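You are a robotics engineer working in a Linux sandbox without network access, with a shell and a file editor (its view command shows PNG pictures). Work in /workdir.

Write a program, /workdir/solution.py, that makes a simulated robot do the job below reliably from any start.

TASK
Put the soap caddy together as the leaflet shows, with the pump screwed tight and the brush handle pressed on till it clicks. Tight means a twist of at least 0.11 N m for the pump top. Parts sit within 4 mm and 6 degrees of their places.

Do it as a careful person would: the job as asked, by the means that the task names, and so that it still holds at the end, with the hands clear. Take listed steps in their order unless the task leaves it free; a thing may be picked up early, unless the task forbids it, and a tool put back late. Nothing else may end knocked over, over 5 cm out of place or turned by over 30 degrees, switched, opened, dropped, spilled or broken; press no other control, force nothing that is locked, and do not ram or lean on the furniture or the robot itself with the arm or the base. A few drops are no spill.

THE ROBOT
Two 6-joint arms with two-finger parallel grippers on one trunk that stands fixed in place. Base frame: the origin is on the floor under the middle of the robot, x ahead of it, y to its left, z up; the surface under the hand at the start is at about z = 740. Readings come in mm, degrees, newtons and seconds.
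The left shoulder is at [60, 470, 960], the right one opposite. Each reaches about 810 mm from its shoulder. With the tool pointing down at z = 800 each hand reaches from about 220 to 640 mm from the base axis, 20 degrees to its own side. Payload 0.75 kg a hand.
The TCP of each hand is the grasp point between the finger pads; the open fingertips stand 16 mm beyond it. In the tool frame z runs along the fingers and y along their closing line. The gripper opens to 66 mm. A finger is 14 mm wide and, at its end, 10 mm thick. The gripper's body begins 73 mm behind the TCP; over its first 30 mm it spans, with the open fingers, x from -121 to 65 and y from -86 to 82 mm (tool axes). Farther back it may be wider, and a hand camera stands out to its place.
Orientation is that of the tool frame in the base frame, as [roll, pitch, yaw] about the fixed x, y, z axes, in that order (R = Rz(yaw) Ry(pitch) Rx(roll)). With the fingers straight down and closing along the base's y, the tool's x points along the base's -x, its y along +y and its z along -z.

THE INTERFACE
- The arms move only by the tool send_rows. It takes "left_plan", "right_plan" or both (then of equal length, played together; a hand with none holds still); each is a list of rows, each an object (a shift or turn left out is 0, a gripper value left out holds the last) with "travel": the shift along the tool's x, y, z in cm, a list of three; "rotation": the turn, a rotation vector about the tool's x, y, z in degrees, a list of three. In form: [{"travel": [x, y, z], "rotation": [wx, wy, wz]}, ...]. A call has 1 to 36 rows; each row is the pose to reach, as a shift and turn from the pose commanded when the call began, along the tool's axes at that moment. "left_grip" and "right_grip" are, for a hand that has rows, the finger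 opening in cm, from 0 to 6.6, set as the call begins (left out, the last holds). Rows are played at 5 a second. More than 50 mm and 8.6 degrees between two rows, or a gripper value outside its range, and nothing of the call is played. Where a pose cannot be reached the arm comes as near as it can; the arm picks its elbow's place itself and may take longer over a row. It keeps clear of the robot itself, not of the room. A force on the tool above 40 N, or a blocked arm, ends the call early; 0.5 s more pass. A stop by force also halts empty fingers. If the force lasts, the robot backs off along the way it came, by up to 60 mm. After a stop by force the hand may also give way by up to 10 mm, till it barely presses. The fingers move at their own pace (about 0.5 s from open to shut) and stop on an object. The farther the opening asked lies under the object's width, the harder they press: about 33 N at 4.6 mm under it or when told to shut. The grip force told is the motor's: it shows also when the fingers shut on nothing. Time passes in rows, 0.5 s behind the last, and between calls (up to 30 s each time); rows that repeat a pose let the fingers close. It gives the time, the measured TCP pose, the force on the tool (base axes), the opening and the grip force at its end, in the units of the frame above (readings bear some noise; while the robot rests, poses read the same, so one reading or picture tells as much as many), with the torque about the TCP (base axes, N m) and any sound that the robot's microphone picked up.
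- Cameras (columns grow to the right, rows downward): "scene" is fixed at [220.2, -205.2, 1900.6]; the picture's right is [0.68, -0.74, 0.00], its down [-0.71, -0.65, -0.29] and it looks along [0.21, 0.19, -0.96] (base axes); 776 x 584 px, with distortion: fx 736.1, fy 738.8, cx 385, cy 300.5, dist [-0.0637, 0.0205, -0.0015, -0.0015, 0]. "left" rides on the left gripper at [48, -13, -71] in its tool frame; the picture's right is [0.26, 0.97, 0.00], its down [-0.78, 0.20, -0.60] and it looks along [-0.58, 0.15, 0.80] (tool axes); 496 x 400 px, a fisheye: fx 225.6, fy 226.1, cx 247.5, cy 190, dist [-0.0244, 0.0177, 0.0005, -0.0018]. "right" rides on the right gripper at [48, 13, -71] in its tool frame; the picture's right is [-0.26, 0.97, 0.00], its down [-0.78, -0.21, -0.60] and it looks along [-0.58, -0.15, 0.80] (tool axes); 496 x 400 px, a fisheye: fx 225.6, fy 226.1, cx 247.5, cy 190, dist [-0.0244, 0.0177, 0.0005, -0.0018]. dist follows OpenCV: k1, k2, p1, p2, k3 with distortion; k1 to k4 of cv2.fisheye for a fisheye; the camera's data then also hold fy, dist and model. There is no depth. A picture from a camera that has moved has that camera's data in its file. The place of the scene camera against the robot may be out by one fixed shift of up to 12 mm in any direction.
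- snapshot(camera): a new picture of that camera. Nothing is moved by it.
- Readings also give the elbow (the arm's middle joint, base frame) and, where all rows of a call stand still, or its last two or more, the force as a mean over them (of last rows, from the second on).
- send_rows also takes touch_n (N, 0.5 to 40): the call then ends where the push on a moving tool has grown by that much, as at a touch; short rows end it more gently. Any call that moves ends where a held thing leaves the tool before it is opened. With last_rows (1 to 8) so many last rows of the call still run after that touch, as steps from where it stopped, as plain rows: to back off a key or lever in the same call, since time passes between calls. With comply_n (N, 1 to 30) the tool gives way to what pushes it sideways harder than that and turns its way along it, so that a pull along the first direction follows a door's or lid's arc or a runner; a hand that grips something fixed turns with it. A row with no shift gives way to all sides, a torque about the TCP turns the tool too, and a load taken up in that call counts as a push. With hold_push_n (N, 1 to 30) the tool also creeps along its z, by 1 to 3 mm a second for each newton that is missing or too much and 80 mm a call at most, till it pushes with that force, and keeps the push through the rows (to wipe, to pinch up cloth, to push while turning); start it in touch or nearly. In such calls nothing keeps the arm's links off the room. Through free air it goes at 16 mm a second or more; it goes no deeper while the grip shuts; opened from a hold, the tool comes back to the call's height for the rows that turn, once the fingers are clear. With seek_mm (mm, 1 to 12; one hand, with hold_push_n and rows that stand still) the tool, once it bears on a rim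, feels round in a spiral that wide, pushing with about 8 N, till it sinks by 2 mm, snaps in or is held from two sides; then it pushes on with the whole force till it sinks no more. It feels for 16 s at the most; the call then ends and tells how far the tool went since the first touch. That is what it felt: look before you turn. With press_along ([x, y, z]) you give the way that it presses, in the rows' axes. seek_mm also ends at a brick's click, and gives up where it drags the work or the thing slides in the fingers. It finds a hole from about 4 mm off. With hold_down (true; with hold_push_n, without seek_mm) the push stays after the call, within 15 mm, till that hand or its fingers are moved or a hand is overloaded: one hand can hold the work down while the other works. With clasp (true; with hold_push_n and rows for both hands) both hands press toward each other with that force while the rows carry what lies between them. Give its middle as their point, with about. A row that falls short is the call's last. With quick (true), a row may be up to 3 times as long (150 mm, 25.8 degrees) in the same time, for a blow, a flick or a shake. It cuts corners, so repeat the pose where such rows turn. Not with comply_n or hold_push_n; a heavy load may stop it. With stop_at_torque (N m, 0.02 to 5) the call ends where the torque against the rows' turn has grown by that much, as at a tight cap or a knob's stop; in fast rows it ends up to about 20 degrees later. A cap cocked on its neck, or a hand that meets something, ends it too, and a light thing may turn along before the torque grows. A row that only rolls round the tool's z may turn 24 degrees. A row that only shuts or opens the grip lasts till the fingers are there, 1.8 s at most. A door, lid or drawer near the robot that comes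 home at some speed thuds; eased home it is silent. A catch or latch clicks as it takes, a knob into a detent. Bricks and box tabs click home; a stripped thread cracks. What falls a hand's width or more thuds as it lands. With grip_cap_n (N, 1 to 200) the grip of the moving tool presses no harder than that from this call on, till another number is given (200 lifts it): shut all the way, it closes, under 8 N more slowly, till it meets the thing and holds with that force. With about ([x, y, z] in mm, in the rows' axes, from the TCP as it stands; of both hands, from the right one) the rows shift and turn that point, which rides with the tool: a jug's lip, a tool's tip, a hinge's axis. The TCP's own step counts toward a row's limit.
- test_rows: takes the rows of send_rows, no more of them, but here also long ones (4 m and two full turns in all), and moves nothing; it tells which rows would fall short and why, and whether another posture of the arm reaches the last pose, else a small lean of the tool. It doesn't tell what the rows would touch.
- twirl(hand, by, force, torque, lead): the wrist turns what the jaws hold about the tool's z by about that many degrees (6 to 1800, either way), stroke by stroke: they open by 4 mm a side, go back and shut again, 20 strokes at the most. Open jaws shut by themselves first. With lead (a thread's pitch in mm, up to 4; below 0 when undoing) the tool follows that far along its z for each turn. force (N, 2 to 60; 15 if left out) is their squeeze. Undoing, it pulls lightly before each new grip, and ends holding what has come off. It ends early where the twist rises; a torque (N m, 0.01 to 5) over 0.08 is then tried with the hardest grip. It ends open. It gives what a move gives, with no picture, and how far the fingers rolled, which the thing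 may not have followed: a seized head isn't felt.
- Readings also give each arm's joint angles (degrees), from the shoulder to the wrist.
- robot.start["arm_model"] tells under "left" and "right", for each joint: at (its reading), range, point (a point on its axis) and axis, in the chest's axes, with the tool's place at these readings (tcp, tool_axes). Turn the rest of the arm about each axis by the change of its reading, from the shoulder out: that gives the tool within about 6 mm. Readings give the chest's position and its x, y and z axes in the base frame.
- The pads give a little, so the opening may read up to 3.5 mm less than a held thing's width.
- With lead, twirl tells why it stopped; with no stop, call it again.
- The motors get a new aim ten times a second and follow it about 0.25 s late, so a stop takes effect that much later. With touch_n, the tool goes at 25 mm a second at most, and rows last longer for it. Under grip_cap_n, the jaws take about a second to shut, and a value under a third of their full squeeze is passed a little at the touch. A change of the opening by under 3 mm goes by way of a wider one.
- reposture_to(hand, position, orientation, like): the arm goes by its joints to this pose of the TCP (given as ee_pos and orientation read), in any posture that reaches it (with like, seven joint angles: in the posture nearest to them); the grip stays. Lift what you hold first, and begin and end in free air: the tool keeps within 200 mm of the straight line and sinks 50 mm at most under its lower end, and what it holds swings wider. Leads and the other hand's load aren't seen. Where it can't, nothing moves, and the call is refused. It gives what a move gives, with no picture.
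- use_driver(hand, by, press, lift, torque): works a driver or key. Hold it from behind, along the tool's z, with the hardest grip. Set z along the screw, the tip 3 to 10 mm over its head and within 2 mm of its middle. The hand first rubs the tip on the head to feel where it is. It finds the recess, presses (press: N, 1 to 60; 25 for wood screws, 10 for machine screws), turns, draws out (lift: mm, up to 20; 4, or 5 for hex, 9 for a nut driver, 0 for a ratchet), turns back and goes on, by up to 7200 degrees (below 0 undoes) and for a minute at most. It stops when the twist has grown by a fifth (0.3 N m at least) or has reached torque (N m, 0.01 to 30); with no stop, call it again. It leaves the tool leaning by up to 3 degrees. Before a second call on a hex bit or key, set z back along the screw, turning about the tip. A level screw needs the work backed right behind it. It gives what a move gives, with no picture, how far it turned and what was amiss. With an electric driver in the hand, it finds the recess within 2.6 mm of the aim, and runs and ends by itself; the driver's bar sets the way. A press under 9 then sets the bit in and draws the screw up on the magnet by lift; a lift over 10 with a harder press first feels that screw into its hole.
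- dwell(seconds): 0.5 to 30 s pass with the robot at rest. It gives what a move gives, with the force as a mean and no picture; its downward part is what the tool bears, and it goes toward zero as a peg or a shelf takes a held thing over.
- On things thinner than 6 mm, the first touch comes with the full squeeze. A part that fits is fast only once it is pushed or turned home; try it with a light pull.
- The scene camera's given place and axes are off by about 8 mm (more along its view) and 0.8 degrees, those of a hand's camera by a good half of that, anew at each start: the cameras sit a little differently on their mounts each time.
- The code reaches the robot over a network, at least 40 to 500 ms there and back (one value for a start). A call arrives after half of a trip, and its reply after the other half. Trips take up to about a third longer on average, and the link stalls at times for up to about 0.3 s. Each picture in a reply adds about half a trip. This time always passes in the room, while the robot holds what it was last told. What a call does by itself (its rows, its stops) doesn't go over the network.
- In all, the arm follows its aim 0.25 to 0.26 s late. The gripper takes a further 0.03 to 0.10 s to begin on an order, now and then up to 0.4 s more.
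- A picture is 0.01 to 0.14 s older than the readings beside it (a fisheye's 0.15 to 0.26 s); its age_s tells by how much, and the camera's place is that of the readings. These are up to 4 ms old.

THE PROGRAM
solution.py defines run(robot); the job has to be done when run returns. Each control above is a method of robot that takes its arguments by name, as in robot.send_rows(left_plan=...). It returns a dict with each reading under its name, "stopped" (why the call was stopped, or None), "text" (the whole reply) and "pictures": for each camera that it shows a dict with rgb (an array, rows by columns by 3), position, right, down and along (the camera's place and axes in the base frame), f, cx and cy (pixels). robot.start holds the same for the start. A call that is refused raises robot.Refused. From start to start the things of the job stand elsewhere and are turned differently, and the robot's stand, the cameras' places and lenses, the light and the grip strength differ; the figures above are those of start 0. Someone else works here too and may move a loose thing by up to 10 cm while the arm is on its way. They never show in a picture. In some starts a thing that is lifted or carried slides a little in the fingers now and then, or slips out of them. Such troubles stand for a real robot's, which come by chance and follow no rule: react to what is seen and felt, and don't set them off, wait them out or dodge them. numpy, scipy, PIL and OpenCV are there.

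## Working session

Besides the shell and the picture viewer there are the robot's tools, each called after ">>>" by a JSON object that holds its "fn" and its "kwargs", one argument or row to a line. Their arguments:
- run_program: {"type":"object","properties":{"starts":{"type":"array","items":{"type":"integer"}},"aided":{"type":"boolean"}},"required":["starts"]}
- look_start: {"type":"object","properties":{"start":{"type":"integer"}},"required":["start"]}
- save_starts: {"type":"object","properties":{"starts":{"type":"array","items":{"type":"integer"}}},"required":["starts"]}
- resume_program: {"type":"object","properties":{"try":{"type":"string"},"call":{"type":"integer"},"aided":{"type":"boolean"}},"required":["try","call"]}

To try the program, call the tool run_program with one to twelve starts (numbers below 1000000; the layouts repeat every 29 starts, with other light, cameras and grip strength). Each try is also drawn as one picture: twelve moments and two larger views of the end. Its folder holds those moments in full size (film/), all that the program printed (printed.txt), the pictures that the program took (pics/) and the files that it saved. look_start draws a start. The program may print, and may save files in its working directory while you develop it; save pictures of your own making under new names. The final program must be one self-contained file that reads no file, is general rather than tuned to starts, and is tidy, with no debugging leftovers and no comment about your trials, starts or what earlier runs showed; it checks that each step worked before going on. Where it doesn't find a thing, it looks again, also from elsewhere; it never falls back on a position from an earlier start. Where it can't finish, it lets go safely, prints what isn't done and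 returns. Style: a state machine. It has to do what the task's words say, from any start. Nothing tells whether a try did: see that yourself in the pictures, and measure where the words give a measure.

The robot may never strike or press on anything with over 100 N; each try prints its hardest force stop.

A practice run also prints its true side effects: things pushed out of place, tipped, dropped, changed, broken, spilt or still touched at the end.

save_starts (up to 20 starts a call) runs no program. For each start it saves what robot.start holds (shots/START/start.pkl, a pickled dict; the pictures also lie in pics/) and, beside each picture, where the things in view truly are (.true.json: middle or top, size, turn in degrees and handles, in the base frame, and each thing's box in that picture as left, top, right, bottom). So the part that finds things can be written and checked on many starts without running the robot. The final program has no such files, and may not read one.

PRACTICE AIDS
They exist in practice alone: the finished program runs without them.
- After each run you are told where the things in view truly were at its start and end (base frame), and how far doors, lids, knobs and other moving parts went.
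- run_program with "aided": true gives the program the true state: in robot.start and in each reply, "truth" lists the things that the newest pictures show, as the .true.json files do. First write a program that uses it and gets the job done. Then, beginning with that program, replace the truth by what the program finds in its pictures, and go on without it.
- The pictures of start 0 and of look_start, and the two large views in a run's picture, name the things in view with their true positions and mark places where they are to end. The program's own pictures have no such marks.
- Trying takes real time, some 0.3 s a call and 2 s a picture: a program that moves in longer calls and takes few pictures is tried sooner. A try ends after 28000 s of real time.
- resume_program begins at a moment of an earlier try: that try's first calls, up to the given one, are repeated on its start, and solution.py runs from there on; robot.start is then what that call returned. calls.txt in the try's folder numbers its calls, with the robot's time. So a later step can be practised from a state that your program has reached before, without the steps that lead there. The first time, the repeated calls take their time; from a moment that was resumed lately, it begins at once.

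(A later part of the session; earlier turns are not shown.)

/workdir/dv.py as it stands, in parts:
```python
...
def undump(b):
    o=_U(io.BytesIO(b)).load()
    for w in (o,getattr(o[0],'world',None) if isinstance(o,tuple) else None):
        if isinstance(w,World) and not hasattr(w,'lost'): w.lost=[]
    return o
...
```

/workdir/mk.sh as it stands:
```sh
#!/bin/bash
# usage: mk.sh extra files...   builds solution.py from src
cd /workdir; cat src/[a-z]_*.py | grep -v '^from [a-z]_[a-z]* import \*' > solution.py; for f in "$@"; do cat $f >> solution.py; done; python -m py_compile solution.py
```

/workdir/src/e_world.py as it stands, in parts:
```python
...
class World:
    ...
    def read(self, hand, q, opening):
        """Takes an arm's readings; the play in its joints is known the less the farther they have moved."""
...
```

```bash
cd /workdir; cat src/e_world.py
```

```text
from d_view import *
# ---------------------------------------------------------------- the estimate of the world

MOUNT = {"left": pose((48.0, -12.7, -70.0), from_vector((-31.15, -23.96, 72.45))),
         "right": pose((48.0, 12.8, -70.5), from_vector((-25.68, -33.37, 100.82)))}
# Independent causes of error in an arm's six joints and in its shoulder's place. The wrist is off by some degrees,
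# but the fingertips only by some millimetres.
ARM_ERRORS = np.r_[[[-1.05, 0, 0, 3.7, 0, 0, 0, -3.7, 0], [0, 0, 0, 0, 2.2, 0, 7.1, 0, 0]], np.diag([0.3, 0.4, 0.45, 0.5, 0.5, 2.8, 2, 2, 2])]
JOINT_PLAY = np.array([0.2, 0.2, 0.25, 0.35, 0.35, 0.35])
PADS = pose(8 * UP)
PICTURE_ERROR = np.diag([0.08, 0.08, 0.08, 0.05, 0.05, 0.05]) ** 2
SURE_FIT, GOOD_FIT, FAIR_FIT = 0.75, 0.66, 0.58  # shares of a part's edges that the picture bears out

# How each part lies on the table: its poses at yaw 0, the yaws worth trying, and the doubt in its height and lean.
FLAT = (0.2, 0.2)
ANY_YAW, HALF_TURN = range(0, 360, 10), range(0, 180, 10)
RESTS = {"leaflet": ([I4], range(-105, -74, 3), (4.0, 1.5)), "dish": ([I4], ANY_YAW, FLAT), "frame": ([I4], HALF_TURN, FLAT),
         "grid": ([I4], HALF_TURN, FLAT), "stand": ([I4], ANY_YAW, FLAT),
         "bottle": ([I4], [0], FLAT), "handle": ([I4], [0], FLAT), "head": ([I4], [0], FLAT),
         "rail": ([pose((0, 0, 4.0), rot_x(-87.9))], ANY_YAW, (0.7, 0.7)),
         "pump": ([pose((0, 0, 26.0), rot_y(98) @ rot_z(a)) for a in (-13, 193)], ANY_YAW, (5.0, 12.0))}
PARTITIONS = ("partition 1", "partition 2")
RESTS.update(dict.fromkeys(PARTITIONS, ([pose((0, 0, 2.5), rot_y(90 * u)) for u in SIDES], HALF_TURN, FLAT)))
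REVERSIBLE = ("grid", "frame", *PARTITIONS)
PLACED = (*REVERSIBLE, "bottle", "pump", "head", "handle", "rail")


def resting(name, rest, xy, yaw):
    """The pose of a part that lies on the table in this way with its middle over xy."""
    M = pose((0, 0, TABLE), rot_z(yaw)) @ rest
    return shifted(M, [*(xy - apply(M, SHAPES[name].middle)[:2]), 0])


def upright(name, M):
    """The same pose, but the right way up if the part is alike at both ends."""
    middle = SHAPES[name].middle
    return M @ pose(middle, rot_x(180)) @ pose(-middle) if M[2, 2] < 0 and name in REVERSIBLE else M


def unlike(name, A, B):
    """How far the surface of a part at one pose strays from that at another."""
    return SHAPES[name].distances(apply(inv(B) @ A, SHAPES[name].skin[:, :3])).max()


def distinct(name, poses, count):
    """The first so many of a part's poses that differ from each other."""
    found = []
    for M in poses:
        if len(found) < count and all(unlike(name, M, N) > 6 for N in found):
            found.append(M)
    return found


def spun(M, point, angles):
    """Pose M turned about the vertical through a point, by each of the angles."""
    return [pose(point, rot_z(a)) @ shifted(M, -point) for a in angles]


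def camera_pose(cam):
    return pose(cam["position"], Rotation.from_matrix(np.column_stack([cam[k] for k in ("right", "down", "along")])).as_matrix())


class World:
    """A Kalman filter over the errors of both arms, of the cameras' mounts and of the parts' poses.

    Each part's pose is kept against its holder: the table (None), a hand or another part.
    """

    def __init__(self, scene):
        keys = ["scene"] + [(hand, k) for hand in HANDS for k in ("joints", "shoulder", "play", "mount")] + list(SHAPES)
        ends = np.cumsum([3 if key[-1] == "shoulder" else 6 for key in keys])
        self.block = dict(zip(keys, np.split(np.arange(ends[-1]), ends[:-1])))
        self.x, self.P = np.zeros(ends[-1]), np.zeros((ends[-1], ends[-1]))
        self.scene = camera_pose(scene)
        self.base, self.holder, self.q, self.opening, self.lost = {}, {}, {}, {}, []
        self.forget("scene", [8, 8, 12, 0.7, 0.7, 0.7])
        for hand in HANDS:
            k = np.r_[self.block[hand, "joints"], self.block[hand, "shoulder"]]
            self.P[np.ix_(k, k)] = ARM_ERRORS.T @ ARM_ERRORS
            self.forget((hand, "play"), JOINT_PLAY)
            self.forget((hand, "mount"), [3.8, 3.0, 4.5, 0.3, 0.25, 0.3])
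        self.gain = {camera: np.ones(3) for camera in ("scene", *HANDS)}
        self.random = np.random.default_rng(0)

    # -- bookkeeping

    @property
    def x(self):
        return self._x

    @x.setter
    def x(self, x):
        self._x = x
        SHOULDER.update({hand: SHOULDER_READ[hand] + x[self.block[hand, "shoulder"]] for hand in HANDS})

    def forget(self, key, sigma):
        k = self.block[key]
        self.x[k], self.P[k], self.P[:, k] = 0, 0, 0
        self.loosen(key, sigma)

    def loosen(self, key, sigma):
        """Adds doubt. A part turns about its middle or, in a hand, about the pads."""
        J = np.diag(np.array(sigma, float))
        if self.holder.get(key) in HANDS:
            J[:3, 3:] = np.radians(np.cross(J[3:, 3:], apply(inv(PADS) @ self.base[key], SHAPES[key].middle))).T
        self.P[np.ix_(self.block[key], self.block[key])] += J @ J.T

    def put(self, name, M, holder, sigma):
        """Sets a part's pose (given in the base frame); sigma is its doubt along and about the holder's axes."""
        self.base[name], self.holder[name] = M if holder is None else inv(self.where(holder)) @ M, holder
        self.forget(name, sigma)
        self.lost = [n for n in self.lost if n != name]
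        for partition, slot in zip(PARTITIONS, STAND_SLOTS):
            if name == "stand" and partition not in self.base:
                self.put(partition, M @ slot, name, [0.5, 1, 0.2, 0.5, 1.5, 1])

    def lose(self, name):
        """Enters a part as lost near where it was last."""
        self.put(name, self.where(name), None, [5] * 6)
        self.lost.append(name)

    def expect(self, name, M, sigma):
        """Takes in that a part lies at a pose in its holder's frame, within sigma."""
        k, middle, now = self.block[name], SHAPES[name].middle, inv(self.where(self.holder[name])) @ self.where(name)
        gain = self.P[:, k] @ np.linalg.inv(self.P[np.ix_(k, k)] + np.diag(sigma) ** 2)
        self.x = self.x + gain @ np.r_[apply(M, middle) - apply(now, middle), to_vector(M[:3, :3] @ now[:3, :3].T)]
        self.P = self.P - gain @ self.P[k]

    def saved(self):
        return [v.copy() for v in (self.x, self.P, self.base, self.holder, self.lost)]

    def restore(self, saved):
        self.x, self.P, self.base, self.holder, self.lost = (v.copy() for v in saved)

    def swap(self, a, b):
        """Exchanges the names of two like parts."""
        order = np.arange(len(self.x))
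        order[self.block[a]], order[self.block[b]] = self.block[b], self.block[a]
        self.x, self.P = self.x[order], self.P[np.ix_(order, order)]
        for table in (self.base, self.holder):
            table[a], table[b] = table[b], table[a]

    def read(self, hand, q, opening):
        """Takes an arm's readings; the play in its joints is known the less the farther they have moved."""
        if hand in self.q:
            moved = np.abs(q - self.q[hand])
            keep = np.exp(-(moved + 0.2 * moved.max()) / 40)
            k = self.block[hand, "play"]
            self.x[k] *= keep
            self.P[k] *= keep[:, None]
            self.P[:, k] *= keep
            self.loosen((hand, "play"), JOINT_PLAY * np.sqrt(1 - keep**2))
        self.q[hand], self.opening[hand] = q, opening

    def joint_error(self, hand, x=None):
        x = self.x if x is None else x
        return x[self.block[hand, "joints"]] + x[self.block[hand, "play"]]

    def joints(self, hand, x=None):
        """An arm's true joint angles."""
        return self.q[hand] + self.joint_error(hand, x)

    def where(self, name, x=None):
        """The pose of a part or of a hand's tool."""
        x = self.x if x is None else x
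        if name in HANDS:
            return shifted(forward(name, self.joints(name, x)), (x - self.x)[self.block[name, "shoulder"]])
        d, M, middle = x[self.block[name]], self.base[name], SHAPES[name].middle
        R = from_vector(d[3:]) @ M[:3, :3]
        M = pose(apply(M, middle) + d[:3] - R @ middle, R)
        return M if self.holder[name] is None else self.where(self.holder[name], x) @ M

    def mount(self, hand, x=None):
        d = (self.x if x is None else x)[self.block[hand, "mount"]]
        return pose(MOUNT[hand][:3, 3] + d[:3], from_vector(d[3:]) @ MOUNT[hand][:3, :3])

    def eye(self, camera, x=None):
        if camera == "scene":
            return self.scene @ nudge((self.x if x is None else x)[self.block["scene"]])
        return self.where(camera, x) @ self.mount(camera, x)

    def shape(self, name):
        return finger_shape(round(4 * self.opening[name]) / 4) if name in HANDS else SHAPES[name]

    def riders(self, name):
        """All parts that move with this part or hand."""
        direct = [n for n in self.base if self.holder[n] == name]
        return direct + [n for d in direct for n in self.riders(d)]

    def held(self, hand):
        return next(iter(self.riders(hand)), None)

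    def root(self, name):
        """The hand, or the part on the table, that carries a part."""
        return self.root(self.holder[name]) if self.holder.get(name) else name

    def known(self):
        """The parts that aren't lost."""
        gone = self.lost + [n for name in self.lost for n in self.riders(name)]
        return [n for n in self.base if n not in gone]

    def parts(self, without=(), x=None):
        """Shape and pose of the parts."""
        return [(SHAPES[n], self.where(n, x)) for n in self.known() if n not in without]

    def arm(self, hand, x=None):
        things = arm_things(hand, self.joints(hand, x), self.opening[hand])
        return [(shape, shifted(M, (self.where(hand, x) - things[0][1])[:3, 3])) for shape, M in things]

    def scenery(self, camera, without=(), x=None):
        """All that can get into a camera's view."""
        return self.parts(without, x) + self.arms_in_view(camera, x)

    def arms_in_view(self, camera, x=None):
        return [thing for hand in HANDS for thing in self.arm(hand, x)[:1 if hand == camera else 4]]

    def causes(self, name):
        """The blocks of the state that a pose depends on."""
        if name is None:
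            return []
        if name in HANDS:
            return [(name, "joints"), (name, "shoulder"), (name, "play")]
        return [name] + (self.causes(self.holder[name]) if name != "scene" else [])

    def linearised(self, function, keys, x):
        """A pose that depends on the state, and its rates of change in its own axes."""
        M, H = function(x), np.zeros((6, len(x)))
        back = inv(M)
        for i in np.concatenate([self.block[k] for k in set(keys)]):
            y = x.copy()
            y[i] += 1e-3
            D = (back @ function(y) - I4) / 1e-3
            H[:, i] = np.r_[D[:3, 3], np.degrees([D[2, 1], D[0, 2], D[1, 0]])]
        return M, H

    def seen_from(self, camera, name, x):
        """The pose of a thing's middle in a camera's frame, linearised."""
        keys = self.causes(name) + self.causes(camera) + ([(camera, "mount")] if camera in HANDS else [])
        middle = pose(self.shape(name).middle)
        return self.linearised(lambda y: inv(self.eye(camera, y)) @ self.where(name, y) @ middle, keys, x)

    def doubt(self, name, point, other):
        """The covariance of a point of one thing, and of its turn, against another thing, in the first one's axes."""
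        keys = self.causes(name) + self.causes(other)
        H = self.linearised(lambda y: inv(self.where(other, y)) @ self.where(name, y) @ pose(point), keys, self.x)[1]
        return H @ self.P @ H.T

    # -- looking

    def view(self, camera, cam):
        view = View(camera, cam, self.eye(camera), self.arms_in_view(camera), self.gain[camera])
        self.gain[camera] = view.gain
        return view

    def edges(self, view, name, x, reach):
        back = inv(self.eye(view.camera, x))
        things = [(shape, back @ M) for shape, M in self.scenery(view.camera, x=x)]
        return Edges(view, self.shape(name), back @ self.where(name, x), things, reach)

    def fit(self, view, name, guess=None):
        """Fits a thing's edges in a picture, from the estimate or from a guess at its pose.

        Gives the share of its edges that were met, their length in pixels, and the state and covariance that follow.
        """
        x = self.x
        M, H = self.seen_from(view.camera, name, x)
        cloud = H @ self.P @ H.T + PICTURE_ERROR
        if guess is not None:
            aim = inv(self.eye(view.camera)) @ guess @ pose(self.shape(name).middle)
            share = np.linalg.inv(cloud + np.diag([2.0, 2, 2, 3, 3, 3]) ** 2)
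            x, cloud = x + self.P @ H.T @ share @ between(M, aim), cloud - cloud @ share @ cloud
        for turn in range(3):
            M, H = self.seen_from(view.camera, name, x)
            spread, mean = H @ self.P @ H.T + PICTURE_ERROR, H @ (self.x - x)
            moves, blurs, reach = np.zeros((1, 6)), (1.0, 0.7, 0.5, 0.4), 4
            if turn == 0:
                rates = self.edges(view, name, x, 1).rates
                if len(rates) < 8:
                    return 0.0, 0.0, self.x, self.P
                wide = np.sqrt(np.percentile(np.einsum("ni,ij,nj->n", rates, cloud, rates), 80))
                reach = np.clip(3 * wide, 4, 30)
            edges = self.edges(view, name, x, reach)
            if edges.count < 8:
                return 0.0, 0.0, self.x, self.P
            if turn == 0 and wide > 0.6:
                blur = np.clip(wide / 3, 0.8, 3.5)
                moves = self.random.multivariate_normal(np.zeros(6), 1.3 * cloud, int(np.clip(150 * wide, 100, 1200)), method="eigh")
                moves = np.r_[moves[np.argsort(-edges.worth(moves, blur))[:15]], np.zeros((1, 6))]
                blurs = np.geomspace(blur, 0.5, 7)
            trust = 1 / 12 if turn == 0 else 1 / (12 + edges.length.sum() / 20)
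            moves, information = edges.settle(moves, mean, spread, blurs, trust)
            strain = np.einsum("ki,ij,kj->k", moves - mean, np.linalg.inv(spread), moves - mean)
            k = np.argmax(edges.worth(moves, 0.5) - strain / 2)
            x = self.x + self.P @ H.T @ np.linalg.solve(spread, moves[k] - mean)
        information = information[k]
        link = self.P @ H.T
        P = self.P - link @ np.linalg.solve(np.eye(6) + information @ spread, information) @ link.T
        self.last = (edges, moves[k], strain[k])  # DEV
        return edges.share(moves[k]), edges.length.sum(), x, (P + P.T) / 2

    def find_fingers(self, view):
        """Learns how a hand's camera sits from the dark outline of the fingers. Gives whether they fitted."""
        hand, k = view.camera, self.block[view.camera, "mount"]
        points, along, _ = self.shape(hand).samples(np.zeros(3))
        back = inv(self.mount(hand))
        uv = project(view.cam, apply(back, points))
        normal = unit(project(view.cam, apply(back, points + 0.01 * along)) - uv)[:, ::-1] * [-1, 1]
        normal *= np.sign(points[:, 1:2])
        shifts = np.stack(np.meshgrid(*(np.arange(-n, n + 1.0) for n in (14, 11, 16))), -1).reshape(-1, 3)
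        light = cv2.GaussianBlur(np.log(view.rgb.max(2) + 15) - view.like[..., ROBOT], (0, 0), 1)
        uv = project(view.cam, apply(back, points[::2] - shifts[:, None]))
        contrast = np.tanh(sampled(light, uv + 2 * normal[::2]) - sampled(light, uv - 2 * normal[::2])).mean(1)
        before = self.saved()
        self.x[k[:3]] += shifts[contrast.argmax()]
        self.P[k[:3]] = self.P[:, k[:3]] = 0
        self.loosen((hand, "mount"), [1.2, 1.2, 1.2, 0, 0, 0])
        share, _, self.x, self.P = self.fit(view, hand)
        if share < 0.8:
            self.restore(before)
        return share >= 0.8

    def refine(self, view, name):
        """Fits a thing where it is expected, and takes the fit over if it is good. Gives the share of its edges that were met."""
        rates = self.edges(view, name, self.x, 1).rates
        if len(rates) < 8:
            return 0.0
        H = self.seen_from(view.camera, name, self.x)[1]
        guess, on_table = None, self.holder[name] is None
        if on_table and np.percentile(np.einsum("ni,ij,nj->n", rates, H @ self.P @ H.T, rates), 80) > 7**2:
            middle = apply(self.where(name), SHAPES[name].middle)
            score, guess = self.search(view, name, spun(self.where(name), middle, (-6, -3, 0, 3, 6)), 60)[0]
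            if score < 0.25:
                return 0.0
        if on_table:
            height, lean = RESTS[name][2]
            self.loosen(name, [0.3, 0.3, height / 20, lean / 10, lean / 10, 0.2])
        share, length, x, P = self.fit(view, name, guess)
        self.note = f"{name} {share:.2f}/{self.last[2]:.0f}" if length else ""  # DEV
        if share >= GOOD_FIT and length > 40:
            self.x, self.P = x, P
        return share * (length > 40)

    def shows(self, view, name):
        """Whether enough of a part should be in a picture to tell if it is there."""
        return self.edges(view, name, self.x, 1).telling.sum() > (60 if view.camera == "scene" else 130)

    def look(self, view, first=()):
        """Refines all parts that show well in a picture, the largest first. Gives how well each of them fitted."""
        size = {n: self.edges(view, n, self.x, 1).length.sum() for n in self.known() if n != "leaflet"}
        order = sorted((n for n in size if size[n] > 150 or n in first), key=lambda n: (n not in first, -size[n]))
        self.notes = []  # DEV
        shares = {}
        for name in order:
            self.note = name + " -"  # DEV
            shares[name] = self.refine(view, name)
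            self.notes.append(self.note)  # DEV
        view.eye = self.eye(view.camera)
        return shares

    def agreement(self, views, name):
        """The share of a part's edges that the pictures bear out, all in all."""
        shares, lengths = np.array([self.fit(view, name)[:2] for view in views]).T
        return shares @ lengths**0.5 / (np.sum(lengths**0.5) + 0.5)

    # -- searching

    def search(self, view, name, poses, radius, cell=2.0):
        """The poses, each moved over the table to where the colours of the part and its riders suit best."""
        group = [name] + self.riders(name)
        shapes = [(SHAPES[n], inv(self.where(name)) @ self.where(n)) for n in group]
        return view.search(self.eye(view.camera), shapes, self.scenery(view.camera, group), poses, radius, cell)

    def find(self, view, name, spots, radius, least=FAIR_FIT):
        """Searches for a part that rests on the table near one of the spots, and keeps it if it is found."""
        rests, yaws, (height, lean) = RESTS[name]
        before, sigma = self.saved(), [25, 25, height, lean, lean, 10]
        self.put(name, I4, None, sigma)
        rough = [self.search(view, name, [resting(name, r, xy, a) for a in yaws], radius, 3.0)[0] for xy in spots for r in rests]
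        rough = [M for score, M in sorted(rough, key=lambda f: -f[0])[:4] if score > 0.15]
        trials = []
        for M, flip in itertools.product(rough, (0, 180) if name in ("dish", "stand") else (0,)):
            middle = apply(M, SHAPES[name].middle)
            score, M = self.search(view, name, spun(M, middle, flip + np.arange(-9, 10, 3) if len(yaws) > 1 else [0]), 14)[0]
            if score > 0.2 and not any(norm(between(M, t[2])) < 5 for t in trials):
                self.put(name, M, None, sigma)
                share, length, x, P = self.fit(view, name, M)
                trials.append((score + share * (length > 30), share, M, x, P))
        self.trials = sorted([t[:2] for t in trials])[::-1]  # DEV
        best = max(trials, key=lambda t: t[0], default=None)
        if best is None or best[0] < 1.08 or best[1] < least:
            self.restore(before)
            return False
        self.base[name], self.x, self.P = best[2:]
        self.loosen(name, [2, 2, height / 2, lean / 1.5, lean / 1.5, 2])
        return True

    def sighted(self, view, name, spots):
        """The pose in which a part seems to rest on the table, in a list that is empty if it doesn't show."""
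        before = self.saved()
        poses = [self.where(name)] if self.find(view, name, spots, 95) else []
        self.restore(before)
        return poses

    def strayed(self, views, name):
        """The likeliest poses of a part that has slid between the fingers, or of the pump that has turned on its bottle."""
        M, holder = self.where(name), self.holder[name]
        plane, angles, reach = M, range(0, 360, 5), 4
        if holder in HANDS:
            plane, angles, reach = self.where(holder) @ PADS @ pose(R=rot_x(90)), both_ways(42, 3), 36
        poses = [plane @ pose(R=rot_z(a)) @ inv(plane) @ M for a in angles]
        shifts = np.array([plane[:3, :2] @ xy for xy in itertools.product(both_ways(reach, 2), repeat=2) if np.hypot(*xy) < reach + 1])
        scores = sum(view.outline_match(SHAPES[name], poses, shifts, self.parts([name] + self.riders(name))) for view in views)
        best = zip(*np.unravel_index(np.argsort(-scores, axis=None)[:300], scores.shape))
        return distinct(name, (shifted(poses[i], shifts[j]) for i, j in best), 4)

    def aim_nozzle(self, views):
        """Turns the pump about its axis if the pictures show its nozzle better there; its round body says nothing about that."""
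        M = self.where("pump")
        others, poses = self.parts(["pump"]) + [(PUMP_BODY, M)], [M @ pose(R=rot_z(a)) for a in range(0, 360, 3)]
        best = poses[sum(view.outline_match(NOZZLE, poses, np.zeros((1, 3)), others) for view in views).argmax()]

        def share(view, N):
            back = inv(view.eye)
            edges = Edges(view, NOZZLE, back @ N, [(shape, back @ T) for shape, T in others + view.arms + [(NOZZLE, N)]], 3)
            return edges.share(np.zeros(6)) if edges.count > 8 else 0.5

        now, then = (np.mean([share(view, N) for view in views]) for N in (M, best))
        print("   nozzle", round(between(M, best)[5]), round(now, 2), round(then, 2))  # DEV
        if abs(between(M, best)[5]) > 5 and then > max(now + 0.15, GOOD_FIT):
            self.put("pump", best, "bottle", [0.5, 0.5, 0.7, 0.7, 0.7, 3])
            for view in views:
                self.refine(view, "pump")

    def hunt(self, views, name, low, high, cell):
        """The likeliest poses of a lost part, in any attitude, within a box: where the pictures agree on its colours."""
        skin, others = SHAPES[name].skin, self.parts([name] + self.riders(name))
        materials, kind = np.unique(skin[:, 3].astype(int), return_inverse=True)
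        grid = np.stack(np.meshgrid(*(np.arange(a, b, cell) for a, b in zip(low, high)), indexing="ij"), -1)
        votes, seen = zip(*(view.evidence(grid.reshape(-1, 3), materials, others) for view in views))
        field = ((sum(votes) - 0.2) / (sum(seen)[:, None] + 0.5)).astype(np.float32).reshape(*grid.shape[:3], -1)
        field = np.pad(field, [(1, 1)] * 3 + [(0, 0)], constant_values=-1)
        soft = gaussian_filter(np.maximum(field, 0), [4 / cell] * 3 + [0], mode="constant") + 0.1 * field

        def score(field, middles, turns):
            cells = (middles[:, None] + (skin[:, :3] - SHAPES[name].middle) @ turns.transpose(0, 2, 1) - low) / cell + 1.5
            return field[(*np.moveaxis(np.clip(cells.astype(int), 0, np.array(field.shape[:3]) - 1), -1, 0), kind)].mean(1)

        count, random = 3000, self.random
        level = np.array([1, 1, 1] if name in PLACED else [0, 0, 1])
        weight = np.maximum(soft[1:-1, 1:-1, 1:-1].max(3).ravel(), 0).astype(float) ** 2 + 1e-12
        angles = random.uniform(0, 360, (count, 3))
        angles[::2, :2] = np.round(angles[::2, :2] / 90) * 90
        turns = Rotation.from_euler("xyz", angles * level, degrees=True).as_matrix()
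        on_skin = skin[random.integers(len(skin), size=count), :3] - SHAPES[name].middle
        middles = grid.reshape(-1, 3)[random.choice(len(weight), count, p=weight / weight.sum())] - np.einsum("nij,nj->ni", turns, on_skin)
        for step, size in enumerate(np.geomspace(14, 1.0, 9)):
            stage = soft if step < 6 else field
            scores = score(stage, middles, turns)
            keep = np.argsort(-scores)[:max(60, count >> step)]
            middles, turns, scores = middles[keep], turns[keep], scores[keep]
            for _ in range(5 + 5 * step):
                shift, turn = random.normal(0, size, (2, len(keep), 3)) * random.uniform(0, 1, (2, len(keep), 1))
                turned = Rotation.from_rotvec(turn * level * 1.3 / SHAPES[name].radius).as_matrix() @ turns
                tried = score(stage, middles + shift, turned)
                better = tried > scores
                middles[better], turns[better], scores[better] = (middles + shift)[better], turned[better], tried[better]
        return distinct(name, [upright(name, pose(middles[k], turns[k]) @ pose(-SHAPES[name].middle)) for k in np.argsort(-scores)], 5)

    def adopt(self, views, name, poses, holder, sigma, least):
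        """Fits a part in the pictures from each of the poses, and keeps the best if that share of its edges is met."""
        before = self.saved()
        best = least, before
        self.trials = []  # DEV
        for M in poses:
            self.restore(before)
            self.put(name, M, holder, sigma)
            for view in views:
                share, _, x, P = self.fit(view, name)
                if share > 0.45:
                    self.x, self.P = x, P
            share = self.agreement(views, name)
            self.trials.append(round(float(share), 2))  # DEV
            if share > best[0]:
                best = share, self.saved()
        self.restore(best[1])
        print("   adopt", name, self.trials, name in self.base and between(poses[0], self.where(name)))  # DEV
        return best[1] is not before

    def search_around(self, views, name, M):
        """Searches for a part in any attitude around a pose. Gives whether it was found."""
        middle, reach = apply(M, SHAPES[name].middle)[:2], SHAPES[name].radius + 70
        poses = self.hunt(views, name, np.r_[middle - reach, TABLE], np.r_[middle + reach, TABLE + 175], 4)
        return self.adopt(views, name, [M] + poses, None, [4, 4, 4, 6, 6, 6], 0.68)

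    def regain(self, views, name):
        """Searches around for a part that doesn't fit where it was. Gives whether it was found."""
        M, holder, root = self.where(name), self.holder[name], self.root(name)
        if holder in (*HANDS, "bottle"):
            sigma, now = [2, 1.5, 2, 4, 4, 4], self.agreement(views, name)
            found = self.adopt(views[::-1], name, [M], holder, sigma, max(now + 0.05, 0.85)) \
                or self.adopt(views, name, [M] + self.strayed(views, name), holder, sigma, max(now + 0.08, GOOD_FIT)) or now > FAIR_FIT
            if found or holder in HANDS:
                return found
        if holder is None and any(self.find(view, name, [apply(M, SHAPES[name].middle)[:2]], 130, 0.75) for view in views):
            return True
        if holder and root in self.known() and all(self.refine(view, root) < GOOD_FIT for view in views) and self.regain(views, root):
            M = self.where(name)
        return self.adopt(views, name, [M], holder, [3] * 6, 0.75) or len(views) > 1 and self.search_around(views, name, M) \
            or self.adopt(views, name, [M], holder, [3] * 6, FAIR_FIT)
```

```bash
cd /workdir; python - <<'E'
import re
s=open('dv.py').read()
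s=s.replace("        if isinstance(w,World) and not hasattr(w,'lost'): w.lost=[]","        if isinstance(w,World): w.x=w.x")
open('dv.py','w').write(s)
E
cat dev.json; ./mk.sh devlib.py; cat src/g_arm.py
```

```text
{}
from f_plan import *
# ---------------------------------------------------------------- moving and looking

STIFFNESS = np.array([3.5, 3.8, 3.8, 3.2, 3.8, 0.19])  # of the joints, N m a degree
RUN_UP = np.array([0.5, 0.6, 0.7, 0.7, 0.7, 0.7])
EMPTY, FIRM = 1.5, 5.0  # fingers that hold something are wider apart and press harder than this


class Trouble(Exception):
    """Something didn't go as planned."""


def tool_read(reading, hand):
    R = Rotation.from_euler("xyz", reading[f"{hand}_orientation"], degrees=True).as_matrix()
    return pose(reading[f"{hand}_ee_pos"] + SHOULDER[hand] - SHOULDER_READ[hand], R)


def joints_read(reading, hand):
    """An arm's joint angles; the tool's pose tells them more finely than their own reading."""
    q = np.array(reading[f"{hand}_joint angles"])[[0, 1, 3, 4, 5, 6]] * JOINT_SIGN[hand]
    fine = inverse(hand, tool_read(reading, hand), q)
    return fine if fine is not None and np.abs(fine - q).max() < 0.3 else q


def dead_band(hand, q):
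    """The middle and the half width of the range in which each joint rests off its command."""
    elbow, wrist, M = arm_links(hand, q)
    out, fore = rot_z(q[0])[:, 0], rot_z(q[0]) @ rot_y(q[1] + q[2]) @ rot_z(q[3])
    upper, lower, tool = (elbow - SHOULDER[hand]) @ out / 300, (wrist - elbow) @ out / 300, M[:3, 2] @ out
    load, weight = 0.6 * upper + 0.4 * lower + 0.1 * tool, np.cross(UP, M[:3, 2])
    middle = np.array([0, 1.55 * load, 0.38 * (lower + 0.25 * tool), 0.6 * weight @ fore[:, 2], 0.23 * weight @ fore[:, 1], 0])
    return middle, np.array([0.17, 0.1 + 0.9 * abs(load), 0.37, 0.2, 0.2, 0.16])


class Friction:
    """Learns by how much an arm's dead bands are shifted and widened, from where its joints come to rest."""

    def __init__(self, hand):
        self.hand = hand
        self.x, self.P = np.r_[np.zeros(6), np.ones(6)], np.diag([0.3] * 6 + [0.2] * 6) ** 2

    def band(self, q):
        middle, half = dead_band(self.hand, q)
        return middle + self.x[:6], half * self.x[6:]

    def drift(self, sigma):
        self.P[:6, :6] += np.diag(sigma * np.array([0.6, 1, 1, 1, 1, 1])) ** 2

    def learn(self, q, command, way):
        """Takes in a posture that the joints slid into, each in its way (0 for one that didn't)."""
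        middle, half = self.band(q)
        slid = way != 0
        H = np.c_[np.eye(6), -np.diag(way * dead_band(self.hand, q)[1])][slid]
        scatter = np.linalg.pinv(jacobian(self.hand, q, forward(self.hand, q)[:3, 3]), 0.01) * ([0.35] * 3 + [0.12] * 3)
        spread = H @ self.P @ H.T + (scatter @ scatter.T + 0.06**2 * np.eye(6))[np.ix_(slid, slid)]
        miss = (q - command - middle + way * half)[slid]
        if slid.any() and np.minimum(np.abs(miss), np.abs(miss + self.x[:6][slid])).max() < 1.5:
            gain = self.P @ H.T @ np.linalg.inv(spread)
            self.x, self.P = self.x + gain @ miss, self.P - gain @ H @ self.P


def eased(points, hand, pace):
    """Rows along a path of joint angles: at most pace mm a row, starting and ending gently."""
    points = np.vstack([np.linspace(a, b, 2 + int(np.abs(b - a).max() / 3)) for a, b in zip(points, points[1:])])
    poses = [forward(hand, q) for q in points]
    steps = [between(a, b) for a, b in zip(poses, poses[1:])]
    length = np.r_[0, np.cumsum([max(norm(d[:3]), 4.2 * norm(d[3:]), 3.5 * np.abs(b - a).max(), 1e-6)
                                 for d, a, b in zip(steps, points, points[1:])])]
    marks = [0.0]
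    while marks[-1] < length[-1] - 0.01:
        left = length[-1] - marks[-1]
        marks.append(marks[-1] + min(pace, 6 + marks[-1], 1.0 + 0.5 * left, left))
    return np.column_stack([np.interp(marks[1:] or marks, length, c) for c in points.T])


class Rig:
    """Moves the arms to true poses, leading each joint by its friction, and feeds what is read and seen to the estimate."""

    def __init__(self, robot):
        self.robot, self.world = robot, World(robot.start["pictures"]["scene"])
        self.planner = Planner(self.world)
        self.friction = {hand: Friction(hand) for hand in HANDS}
        self.clicks = 0
        self.take(robot.start)
        self.command = {hand: self.world.q[hand] - dead_band(hand, self.world.q[hand])[0] for hand in HANDS}

    def take(self, reading):
        self.reading = reading
        self.clicks += any(sound in str(reading.get("heard")) for sound in ("snap", "click"))
        for hand in HANDS:
            self.world.read(hand, joints_read(reading, hand), reading[f"{hand}_gripper_width"])

    def send(self, hand, commands, **options):
        """Plays rows of commanded joint angles."""
        rows = []
        for a, b in zip([self.command[hand], *commands], commands):
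            d = between(forward(hand, a), forward(hand, b))
            rows += list(np.linspace(a, b, 2 + int(max(norm(d[:3]) / 48, norm(d[3:]) / 8.3)))[1:])
        for first in range(0, len(rows), 36):
            back = inv(forward(hand, self.command[hand]))
            steps = [back @ forward(hand, q) for q in rows[first:first + 36]]
            plan = [{"travel": (D[:3, 3] / 10).tolist(), "rotation": to_vector(D[:3, :3]).tolist()} for D in steps]
            try:
                self.take(self.robot.send_rows(**{f"{hand}_plan": plan}, **options))
            except self.robot.Refused as refusal:
                raise Trouble(f"the {hand} arm's move was refused: {refusal}") from refusal
            stopped, short = self.reading["stopped"], "out of reach" in self.reading["text"]
            self.command[hand] = rows[first:first + 36][-1]
            if stopped or short or np.abs(self.world.q[hand] - self.command[hand]).max() > 8:
                self.command[hand] = self.world.q[hand] - (0 if stopped else self.friction[hand].band(self.world.q[hand])[0])
                self.friction[hand].drift(0.5)
                raise Trouble(f"the {hand} arm " + (f"stopped: {stopped}" if stopped else "fell short"))
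            if self.world.held(hand) and not self.gripping(hand):
                raise Trouble(f"the {self.world.held(hand)} has left the fingers")

    def play(self, hand, postures, touching=False, pushes=0.0, at_point=FINGERTIP, **options):
        """Goes through postures (true joint angles), one a row. A joint that has hardly to move is left to stick.

        pushes are the newtons with which a point of the tool is to bear down in each row.
        """
        friction, start = self.friction[hand], self.world.q[hand]
        at, way, run, commands = start.copy(), np.zeros(6), np.zeros(6), []
        for true, push in zip(postures, np.broadcast_to(pushes, len(postures))):
            q = true - self.world.joint_error(hand)
            step = q - at
            onward = step * way > 0
            going = onward | (np.abs(step) > 0.12)
            run[going] = (onward * run + np.abs(step))[going]
            way[going], at[going] = np.sign(step)[going], q[going]
            middle, half = friction.band(q)
            torque = -push * np.degrees(jacobian(hand, true, apply(forward(hand, true), at_point))[2]) / 1000
            commands.append(at - middle + way * half + torque / STIFFNESS)
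        self.send(hand, commands, **options)
        friction.drift(np.clip(0.01 * np.abs(at - start).max(), 0.02, 0.25))
        self.note = self.world.q[hand] - at, way * (run > 0.4)  # DEV
        if not touching:
            friction.learn(self.world.q[hand], commands[-1], way * (run > 0.4))

    def posture(self, hand, M):
        q = inverse(hand, M, self.world.joints(hand))
        if q is None or (q < JOINT_MIN - [5, 5, 10, 5, 5, 5]).any() or (q > JOINT_MAX + 5).any():
            raise Trouble(f"the {hand} arm doesn't reach")
        return q

    def line(self, hand, M, pace=12, **options):
        """Moves the tool straight to a pose."""
        start = self.world.where(hand)
        d = between(start, M)
        way = [self.posture(hand, start @ nudge(f * d)) for f in np.linspace(0, 1, 2 + int(norm(d[:3]) / 12))]
        self.play(hand, eased(way, hand, pace), **options)

    def press(self, hand, M, force, point):
        """Takes the tool to a pose where it is in touch, and lets a point of it (in its frame) bear down with a force."""
        postures = eased([self.world.joints(hand), self.posture(hand, M)], hand, 4)
        pushes = np.r_[np.zeros(len(postures)), np.linspace(0, force, 2 + int(force / 4))[1:], force, force]
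        self.play(hand, postures[np.minimum(np.arange(len(pushes)), len(postures) - 1)], True, pushes, point)

    def arrive(self, hand, M, point, along, within, tries=3):
        """Brings the tool to a pose from which it will go along a direction, till a point (in its frame) is within so many mm.

        A joint at rest jumps when it breaks free, so all of them take a short run-up, as much along that direction as may be.
        """
        q = self.posture(hand, M)
        J = jacobian(hand, q, apply(M, point))
        sideways = I3 - np.outer(along, along)
        ahead = np.linalg.pinv(J, 0.01) @ np.r_[6 * along, 0, 0, 0]
        runs = [np.where(np.abs(ahead) > 0.2, np.sign(ahead), signs) * np.maximum(np.abs(ahead), RUN_UP)
                for signs in itertools.product(SIDES, repeat=6)]
        run = min(runs, key=lambda r: norm(sideways @ J[:3] @ r) - 0.5 * along @ J[:3] @ r)
        for _ in range(tries):
            now = self.world.where(hand)
            miss = apply(now, point) - apply(M, point)
            if norm(sideways @ miss) < within and abs(miss @ along) < 1 + within and norm(between(now, M)[3:]) < 0.3 + 0.2 * within:
                return
            start = eased([self.world.joints(hand), q - run], hand, 10)
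            self.play(hand, np.r_[start[:max(1, len(start) - 3)], [q - f * run for f in (1, 1, 0.6, 0.3, 0.13, 0.04, 0)]])
            print("    arrive", apply(self.world.where(hand), point) - apply(M, point), self.note[0] * 10)  # DEV
        if norm(apply(self.world.where(hand), point) - apply(M, point)) > 6:
            self.friction[hand] = Friction(hand)
            raise Trouble(f"the {hand} arm is held up")

    def travel(self, hand, q, opening=None):
        """Takes an arm to a posture by a clear way; the other arm makes room if it has to and can."""
        if q is None:
            raise Trouble(f"the {hand} arm doesn't reach")
        way = self.planner.route(hand, q, opening)
        if way is None and not self.world.held(other(hand)) and not self.parked(other(hand)):
            for arm in (other(hand), hand, other(hand)):
                home = None if self.parked(other(hand)) else self.planner.route(arm, self.planner.home[arm])
                if home:
                    self.play(arm, eased([self.world.joints(arm), *home], arm, 30))
            way = self.planner.route(hand, q, opening)
        if way is None:
            raise Trouble(f"the {hand} arm has no clear way")
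        self.play(hand, eased([self.world.joints(hand), *way], hand, 30), **({} if opening is None else {f"{hand}_grip": opening / 10}))

    def gripping(self, hand):
        return self.world.opening[hand] > EMPTY and self.reading[f"{hand}_grip_force"] > FIRM

    def parked(self, hand):
        return np.abs(self.world.joints(hand) - self.planner.home[hand]).max() < 5

    def park(self, *hands):
        for hand in hands:
            if not self.parked(hand) and not self.world.held(hand):
                self.travel(hand, self.planner.home[hand])

    def withdraw(self, hand, opening, distance=STANDOFF):
        """Opens the fingers and draws them straight back, as far as the arm goes."""
        self.relax(hand)
        self.fingers(hand, opening)
        ends = (backed(self.world.where(hand), f * distance) for f in (1, 0.75, 0.5, 0.25, 0))
        self.line(hand, next((M for M in ends if strain(inverse(hand, M)) < np.inf), self.world.where(hand)), 8)

    def relax(self, hand):
        """Lets an arm stop pushing."""
        self.play(hand, np.array([self.world.joints(hand)]), touching=True)

    def fingers(self, hand, opening, **options):
        self.send(hand, [self.command[hand]], **{f"{hand}_grip": float(min(opening, WIDE)) / 10}, **options)
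        return self.world.opening[hand]

    def views(self, *cameras):
        pictures = [self.robot.snapshot(camera=camera)["pictures"][camera] for camera in cameras]
        return [self.world.view(camera, cam) for camera, cam in zip(cameras, pictures)]

    def observe(self, views, *names):
        """Refines the estimate with pictures and gives the parts that were seen.

        A named part that should show but doesn't fit is searched for; if that fails, it is lost.
        """
        world = self.world
        looks = [world.look(view, names) for view in views]
        seen = {name for look in looks for name in look if look[name] >= GOOD_FIT}
        for name in names:
            shares = [look.get(name, 0) for look, view in zip(looks, views) if world.shows(view, name)]
            if shares and (min(shares) < SURE_FIT if world.holder[name] in (*HANDS, "bottle") else name not in seen):
                if not world.regain(views, name):
                    world.lost.append(name)
                    raise Trouble(f"the {name} isn't where it should be")
                seen.add(name)
        if "pump" in names and world.holder["pump"] == "bottle":
            world.aim_nozzle(views)
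        return seen

    def look(self, cameras, *names):
        return self.observe(self.views(*cameras), *names)

    def look_around(self, name, M, shun):
        """Pictures of a part at a pose by the free hands, from postures unlike those in shun, to which they are added."""
        middle, cameras, keep_off = apply(M, SHAPES[name].middle), [], [(SHAPES[name], M)]
        for hand in sorted(HANDS, key=lambda hand: norm(SHOULDER[hand] - middle)):
            q = None if self.world.held(hand) else self.planner.viewpoint(hand, keep_off[-1:], middle, keep_off, shun)
            if q is not None and (not cameras or self.planner.route(hand, q, WIDE)):
                self.travel(hand, q, WIDE)
                cameras.append(hand)
                shun.append(q)
            if hand in cameras or self.world.held(hand):
                keep_off = self.planner.moving(hand, self.world.joints(hand)) + keep_off
        return self.views(*cameras)
```

>>> {"fn": "run_program", "kwargs": {
  "starts": [79,124],
  "aided": true
}}

```text
start 79: the program ran to its end; ended at 1111 s after 501 calls; force stops 0; side effects: none; picture: runs/038_start79/film.png
truly, at the start (base frame, mm): drip dish middle [422.0, -81.0, 758.0], turned -90.0 degrees; bamboo grid middle [614.0, -12.0, 744.0], turned -161.0 degrees; caddy frame middle [679.0, 212.0, 770.0], turned -139.0 degrees; bamboo partition middle [674.0, -170.0, 785.0], turned -100.0 degrees; bamboo partition middle [666.0, -214.0, 785.0], turned -100.0 degrees; soap bottle middle [576.0, -285.0, 795.0], turned -106.0 degrees; brush head middle [376.0, -319.0, 761.0], turned -167.0 degrees; cloth rail middle [459.0, 165.0, 747.0], turned -84.0 degrees; pump top middle [471.0, -250.0, 756.0], turned 86.0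 degrees; brush handle middle [622.0, -362.0, 767.0], turned -158.0 degrees; trap bottom middle [410.0, 685.0, 768.0], turned -78.0 degrees; crumb catcher middle [410.0, 775.0, 765.0], turned -90.0 degrees; teal mailer left inner wall middle [413.0, -506.0, 741.0], turned to 0.0 degrees (shut 90.0, open 0.0); compression nut middle [410.0, 435.0, 751.0], turned -90.0 degrees; teal mailer left wall top middle [413.0, -540.0, 741.0], turned to 0.0 degrees (shut 90.0, open 0.0); parts stand middle [665.0, -219.0, 781.0], turned -100.0 degrees
truly, at the end (base frame, mm): drip dish middle [422.0, -81.0, 758.0], turned -90.0 degrees; bamboo grid middle [408.0, -80.0, 754.0], turned -90.0 degrees; caddy frame middle [408.0, -80.0, 788.0], turned 90.0 degrees; bamboo partition middle [408.0, -122.0, 795.0], turned -90.0 degrees; bamboo partition middle [408.0, -40.0, 795.0], turned -90.0 degrees; soap bottle middle [408.0, -9.0, 813.0], turned 148.0 degrees; brush head middle [408.0, -151.0, 779.0], turned -105.0 degrees; cloth rail middle [458.0, -80.0, 822.0], turned 90.0 degrees; pump top middle [398.0, -9.0, 847.0], turned -89.0 degrees; brush handle middle [408.0, -151.0, 818.0], turned -83.0 degrees; compression nut middle [410.0, 435.0, 751.0], turned -90.0 degrees; teal mailer left front ear middle [324.0, -584.0, 741.0], turned to -0.0 degrees (shut 90.0, open 0.0); teal mailer left inner wall middle [413.0, -506.0, 741.0], turned to 0.0 degrees (shut 90.0, open 0.0); check valve middle [400.0, 365.0, 754.0], turned -90.0 degrees; teal mailer left wall top middle [413.0, -540.0, 741.0], turned to 0.0 degrees (shut 90.0, open 0.0); teal mailer left outer wall middle [413.0, -575.0, 741.0], turned to -0.0 degrees (shut 90.0, open 0.0)
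truly, parts that move: teal mailer left inner wall turns from 90 (shut) to 0 (open) degrees: 0 at the start, 0 to 0 on the way, 0 at the end; teal mailer left wall top turns from 90 (shut) to 0 (open) degrees: 0 at the start, 0 to 0 on the way, 0 at the end; teal mailer left front ear turns from 90 (shut) to 0 (open) degrees: -0 at the start, -0 to -0 on the way, -0 at the end; teal mailer left outer wall turns from 90 (shut) to 0 (open) degrees: -0 at the start, -0 to -0 on the way, -0 at the end; teal mailer front wall turns from 90 (shut) to 0 (open) degrees: 0 at the start, 0 to 0 on the way, 0 at the end; teal mailer left back ear turns from 90 (shut) to 0 (open) degrees: 0 at the start, 0 to 0 on the way, 0 at the end; teal mailer left lid wing turns from 90 (shut) to 0 (open) degrees: 0 at the start, 0 to 0 on the way, 0 at the end
In insert: the frame catches
The soap caddy is together.
calls 501 real 1423 {'send_rows': 928, 'snapshot': 194, 'dwell': 2} 17:55:04 MB 331 cpu 301

start 124: the program ran to its end; ended at 1097 s after 413 calls; force stops 0; side effects: none; picture: runs/038_start124/film.png
truly, at the start (base frame, mm): drip dish middle [321.0, 154.0, 758.0], turned -88.0 degrees; bamboo grid middle [500.0, 186.0, 744.0], turned -19.0 degrees; caddy frame middle [553.0, 380.0, 770.0], turned 68.0 degrees; bamboo partition middle [572.0, -37.0, 785.0], turned -98.0 degrees; bamboo partition middle [566.0, -81.0, 785.0], turned -98.0 degrees; soap bottle middle [460.0, 72.0, 795.0], turned -165.0 degrees; brush head middle [385.0, -110.0, 761.0], turned -102.0 degrees; cloth rail middle [374.0, 393.0, 747.0], turned -99.0 degrees; pump top middle [410.0, 10.0, 756.0], turned -38.0 degrees; brush handle middle [289.0, -17.0, 767.0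], turned -117.0 degrees; teal mailer left inner wall middle [313.0, -306.0, 741.0], turned to 0.0 degrees (shut 90.0, open 0.0); parts stand middle [565.0, -86.0, 781.0], turned -98.0 degrees; teal mailer left wall top middle [313.0, -340.0, 741.0], turned to 0.0 degrees (shut 90.0, open 0.0); teal mailer left outer wall middle [313.0, -375.0, 741.0], turned to -0.0 degrees (shut 90.0, open 0.0); teal mailer left back ear middle [402.0, -384.0, 741.0], turned to 0.0 degrees (shut 90.0, open 0.0); check valve middle [300.0, 517.0, 754.0], turned -90.0 degrees
truly, at the end (base frame, mm): drip dish middle [321.0, 154.0, 758.0], turned -88.0 degrees; bamboo grid middle [307.0, 153.0, 754.0], turned -89.0 degrees; caddy frame middle [307.0, 154.0, 788.0], turned -88.0 degrees; bamboo partition middle [308.0, 113.0, 795.0], turned -88.0 degrees; bamboo partition middle [306.0, 195.0, 795.0], turned -88.0 degrees; soap bottle middle [307.0, 224.0, 813.0], turned -4.0 degrees; brush head middle [308.0, 83.0, 779.0], turned 126.0 degrees; cloth rail middle [374.0, 393.0, 747.0], turned -99.0 degrees; pump top middle [297.0, 224.0, 847.0], turned -88.0 degrees; brush handle middle [289.0, -17.0, 767.0], turned -117.0 degrees; teal mailer middle [313.0, -500.0, 741.0], turned -90.0 degrees; teal mailer front wall middle [223.0, -500.0, 741.0], turned to 0.0 degrees (shut 90.0, open 0.0); hose nozzle middle [405.0, 540.0, 762.0], turned -90.0 degrees; teal mailer left outer wall middle [313.0, -375.0, 741.0], turned to -0.0 degrees (shut 90.0, open 0.0); teal mailer back wall middle [404.0, -500.0, 741.0], turned to -0.0 degrees (shut 90.0, open 0.0); teal mailer left front ear middle [224.0, -384.0, 741.0], turned to -0.0 degrees (shut 90.0, open 0.0)
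truly, parts that move: teal mailer left inner wall turns from 90 (shut) to 0 (open) degrees: 0 at the start, 0 to 0 on the way, 0 at the end; teal mailer left wall top turns from 90 (shut) to 0 (open) degrees: 0 at the start, 0 to 0 on the way, 0 at the end; teal mailer left outer wall turns from 90 (shut) to 0 (open) degrees: -0 at the start, -0 to -0 on the way, -0 at the end; teal mailer left back ear turns from 90 (shut) to 0 (open) degrees: 0 at the start, 0 to 0 on the way, 0 at the end; teal mailer front wall turns from 90 (shut) to 0 (open) degrees: 0 at the start, 0 to 0 on the way, 0 at the end; teal mailer back wall turns from 90 (shut) to 0 (open) degrees: -0 at the start, -0 to -0 on the way, -0 at the end; teal mailer left front ear turns from 90 (shut) to 0 (open) degrees: -0 at the start, -0 to -0 on the way, -0 at the end; teal mailer left lid wing turns from 90 (shut) to 0 (open) degrees: 0 at the start, 0 to 0 on the way, 0 at the end
In insert: the right arm stopped: stopped in row 8 (right hand): the held thing left the tool; the commanded pose is now the measured one
Giving up: no way is left to move the head
Not done: head, handle, rail.
calls 413 real 1309 {'send_rows': 844, 'snapshot': 190, 'dwell': 1} 17:53:10 MB 434 cpu 276
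```

```bash
cd /workdir; grep -v -E '^    arrive' runs/038_start124/trace.txt | cut -c1-200 | tail -40; tail -8 runs/038_start124/calls.txt | cut -c1-250; cat ov.py tr.py
```

```text
353 choose head t=851 real=1057
353 carry head t=851 real=1057
354 watch head t=855 real=1060
355 insert head t=860 real=1067
   look 356 right 0.7s frame 0.97/0 head 0.93/0 dish 0.96/1 stand 0.63/1 p2 0.91/2
   look 357 left 0.9s frame 0.92/0 head 0.95/1 dish 0.98/1 stand 0.88/1 pump 0.89/2 rail 0.99/0
   look 360 right 0.6s head 0.93/0 frame 0.99/0 dish 0.99/1 p2 0.95/1 stand 0.49/1
   look 361 left 0.8s head 0.91/1 dish 0.98/0 frame 0.92/1 stand 0.87/0 pump 0.90/0 rail 0.98/0
  hover [ 1.3 -0.5 61.6 -0.1 -0.5  0. ] [0.3 0.4 0.3 0.5 0.4 1.7]
In insert: the right arm stopped: stopped in row 8 (right hand): the held thing left the tool; the commanded pose is now the measured one
364 recover head t=877 real=1088
368 choose head t=883 real=1092
368 seek head t=883 real=1092
   look 374 left 0.5s dish 0.91/1 frame 0.85/18 rail 0.88/8
   look 375 right 0.8s frame 0.93/1 dish 0.91/2 pump 0.85/1 p2 0.95/3 p1 0.89/1
   adopt head [0.47, 0.54, 0.55, 0.53, 0.51, 0.43] [-15.7 158.3 -35.  -40.5 -83.2  26.8]
   look 378 left 0.7s dish 0.92/0 frame 0.88/6 pump 0.87/2 rail 0.97/1
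   look 379 right 0.8s dish 0.84/0 frame 0.96/2 pump 0.92/1 rail 0.94/1 p2 0.97/1
   adopt head [0.28, 0.43, 0.37, 0.39, 0.38, 0.42] [  52.8 -153.6  -56.3  -96.4   42.1  -94.2]
   look 383 left 0.5s frame 0.88/0 dish 0.97/1 p2 0.98/2
   look 384 right 1.0s frame 0.94/0 dish 0.91/2 pump 0.96/1 handle 1.00/3 rail 0.98/1 p2 0.91/2 stand 0.99/0
   adopt head [0.4, 0.41, 0.35, 0.42, 0.43, 0.41] [0. 0. 0. 0. 0. 0.]
   look 388 left 0.9s frame 0.88/1 dish 0.98/3 rail 0.99/3 stand 0.94/0 p2 0.97/2
   look 390 left 0.8s stand 0.97/0 dish 0.98/0 frame 0.97/2 rail 0.99/2 pump 0.95/1
   look 392 left 0.7s dish 0.97/0 frame 0.93/2 stand 0.93/1 pump 0.97/1
   look 395 right 0.6s stand 0.96/0 dish 0.95/4 frame 0.95/3 handle 0.99/8
   look 397 right 0.2s stand 0.99/0
   look 399 right 0.7s dish 0.98/0 frame 0.89/2 stand 0.94/2 rail 0.98/4
   look 403 right 0.1s stand 0.99/0
   look 404 left 0.2s stand 0.99/1
   adopt head [0.39, 0.53, 0.55, 0.51, 0.5, 0.42] [ 292.3  331.2 -234.5  102.2    7.6   76.5]
   look 407 right 0.1s stand 0.83/0
   look 408 left 0.2s stand 0.98/0
   adopt head [0.43, 0.45, 0.4, 0.48, 0.61, 0.5] [ 262.5  342.1 -234.3  108.5    8.2   73.7]
   look 410 right 0.0s 
   adopt head [0.45, 0.76, 0.74, 0.71, 0.72, 0.58] [ 15.9  15.4  11.9  73.7 -80.4 136.2]
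410 choose head t=1072 real=1283
Giving up: no way is left to move the head
411 finish head t=1072 real=1294
Not done: head, handle, rail.
406 1062.7 s send_rows
407 1063.0 s snapshot
408 1063.3 s snapshot
409 1072.5 s send_rows
410 1073.0 s snapshot
411 1076.2 s snapshot
412 1089.7 s send_rows
413 1096.9 s send_rows
# usage: ov.py run ncol scale n n n ... : overlays after each look
from dv import *
R=sys.argv[1]; nc=int(sys.argv[2]); f=float(sys.argv[3]); L=load(R)['log']; ims=[]
for a in sys.argv[4:]:
    when='before' if a.endswith('b') else 'after'; n=int(a.rstrip('br'))
    w,v=viewof(R,L,n,when)
    im=overlay(w,v,[] if a.endswith('r') else [m for m in w.base if m!='leaflet'],f)
    cv2.putText(im,a,(5,20),0,.7,(255,255,255),2); ims.append(im)
tile(ims,nc)
# tr.py run from to parts... : truth against the estimate after each look
from dv import *
R=sys.argv[1]; L=load(R)['log']; a,b=int(sys.argv[2]),int(sys.argv[3]); P=sys.argv[4:]
for e in L:
    if a<=e['n']<=b and 'after' in e:
        w=undump(e['after']); T={}
        for t in e['r'].get('truth',[]):
            n=NAME.get(t['name'])
            if n=='partition': n=min(PARTITIONS,key=lambda m:norm(apply(w.where(m),SHAPES[m].middle)-t['centre']))
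            if n in P and 'centre' in t: T[n]=np.array(t['centre'])
        print(e['n'],e['k']['camera'][0],' '.join(f"{n}: {T.get(n,'-')} est {apply(w.where(n),SHAPES[n].middle).round(1)}" for n in P))
```

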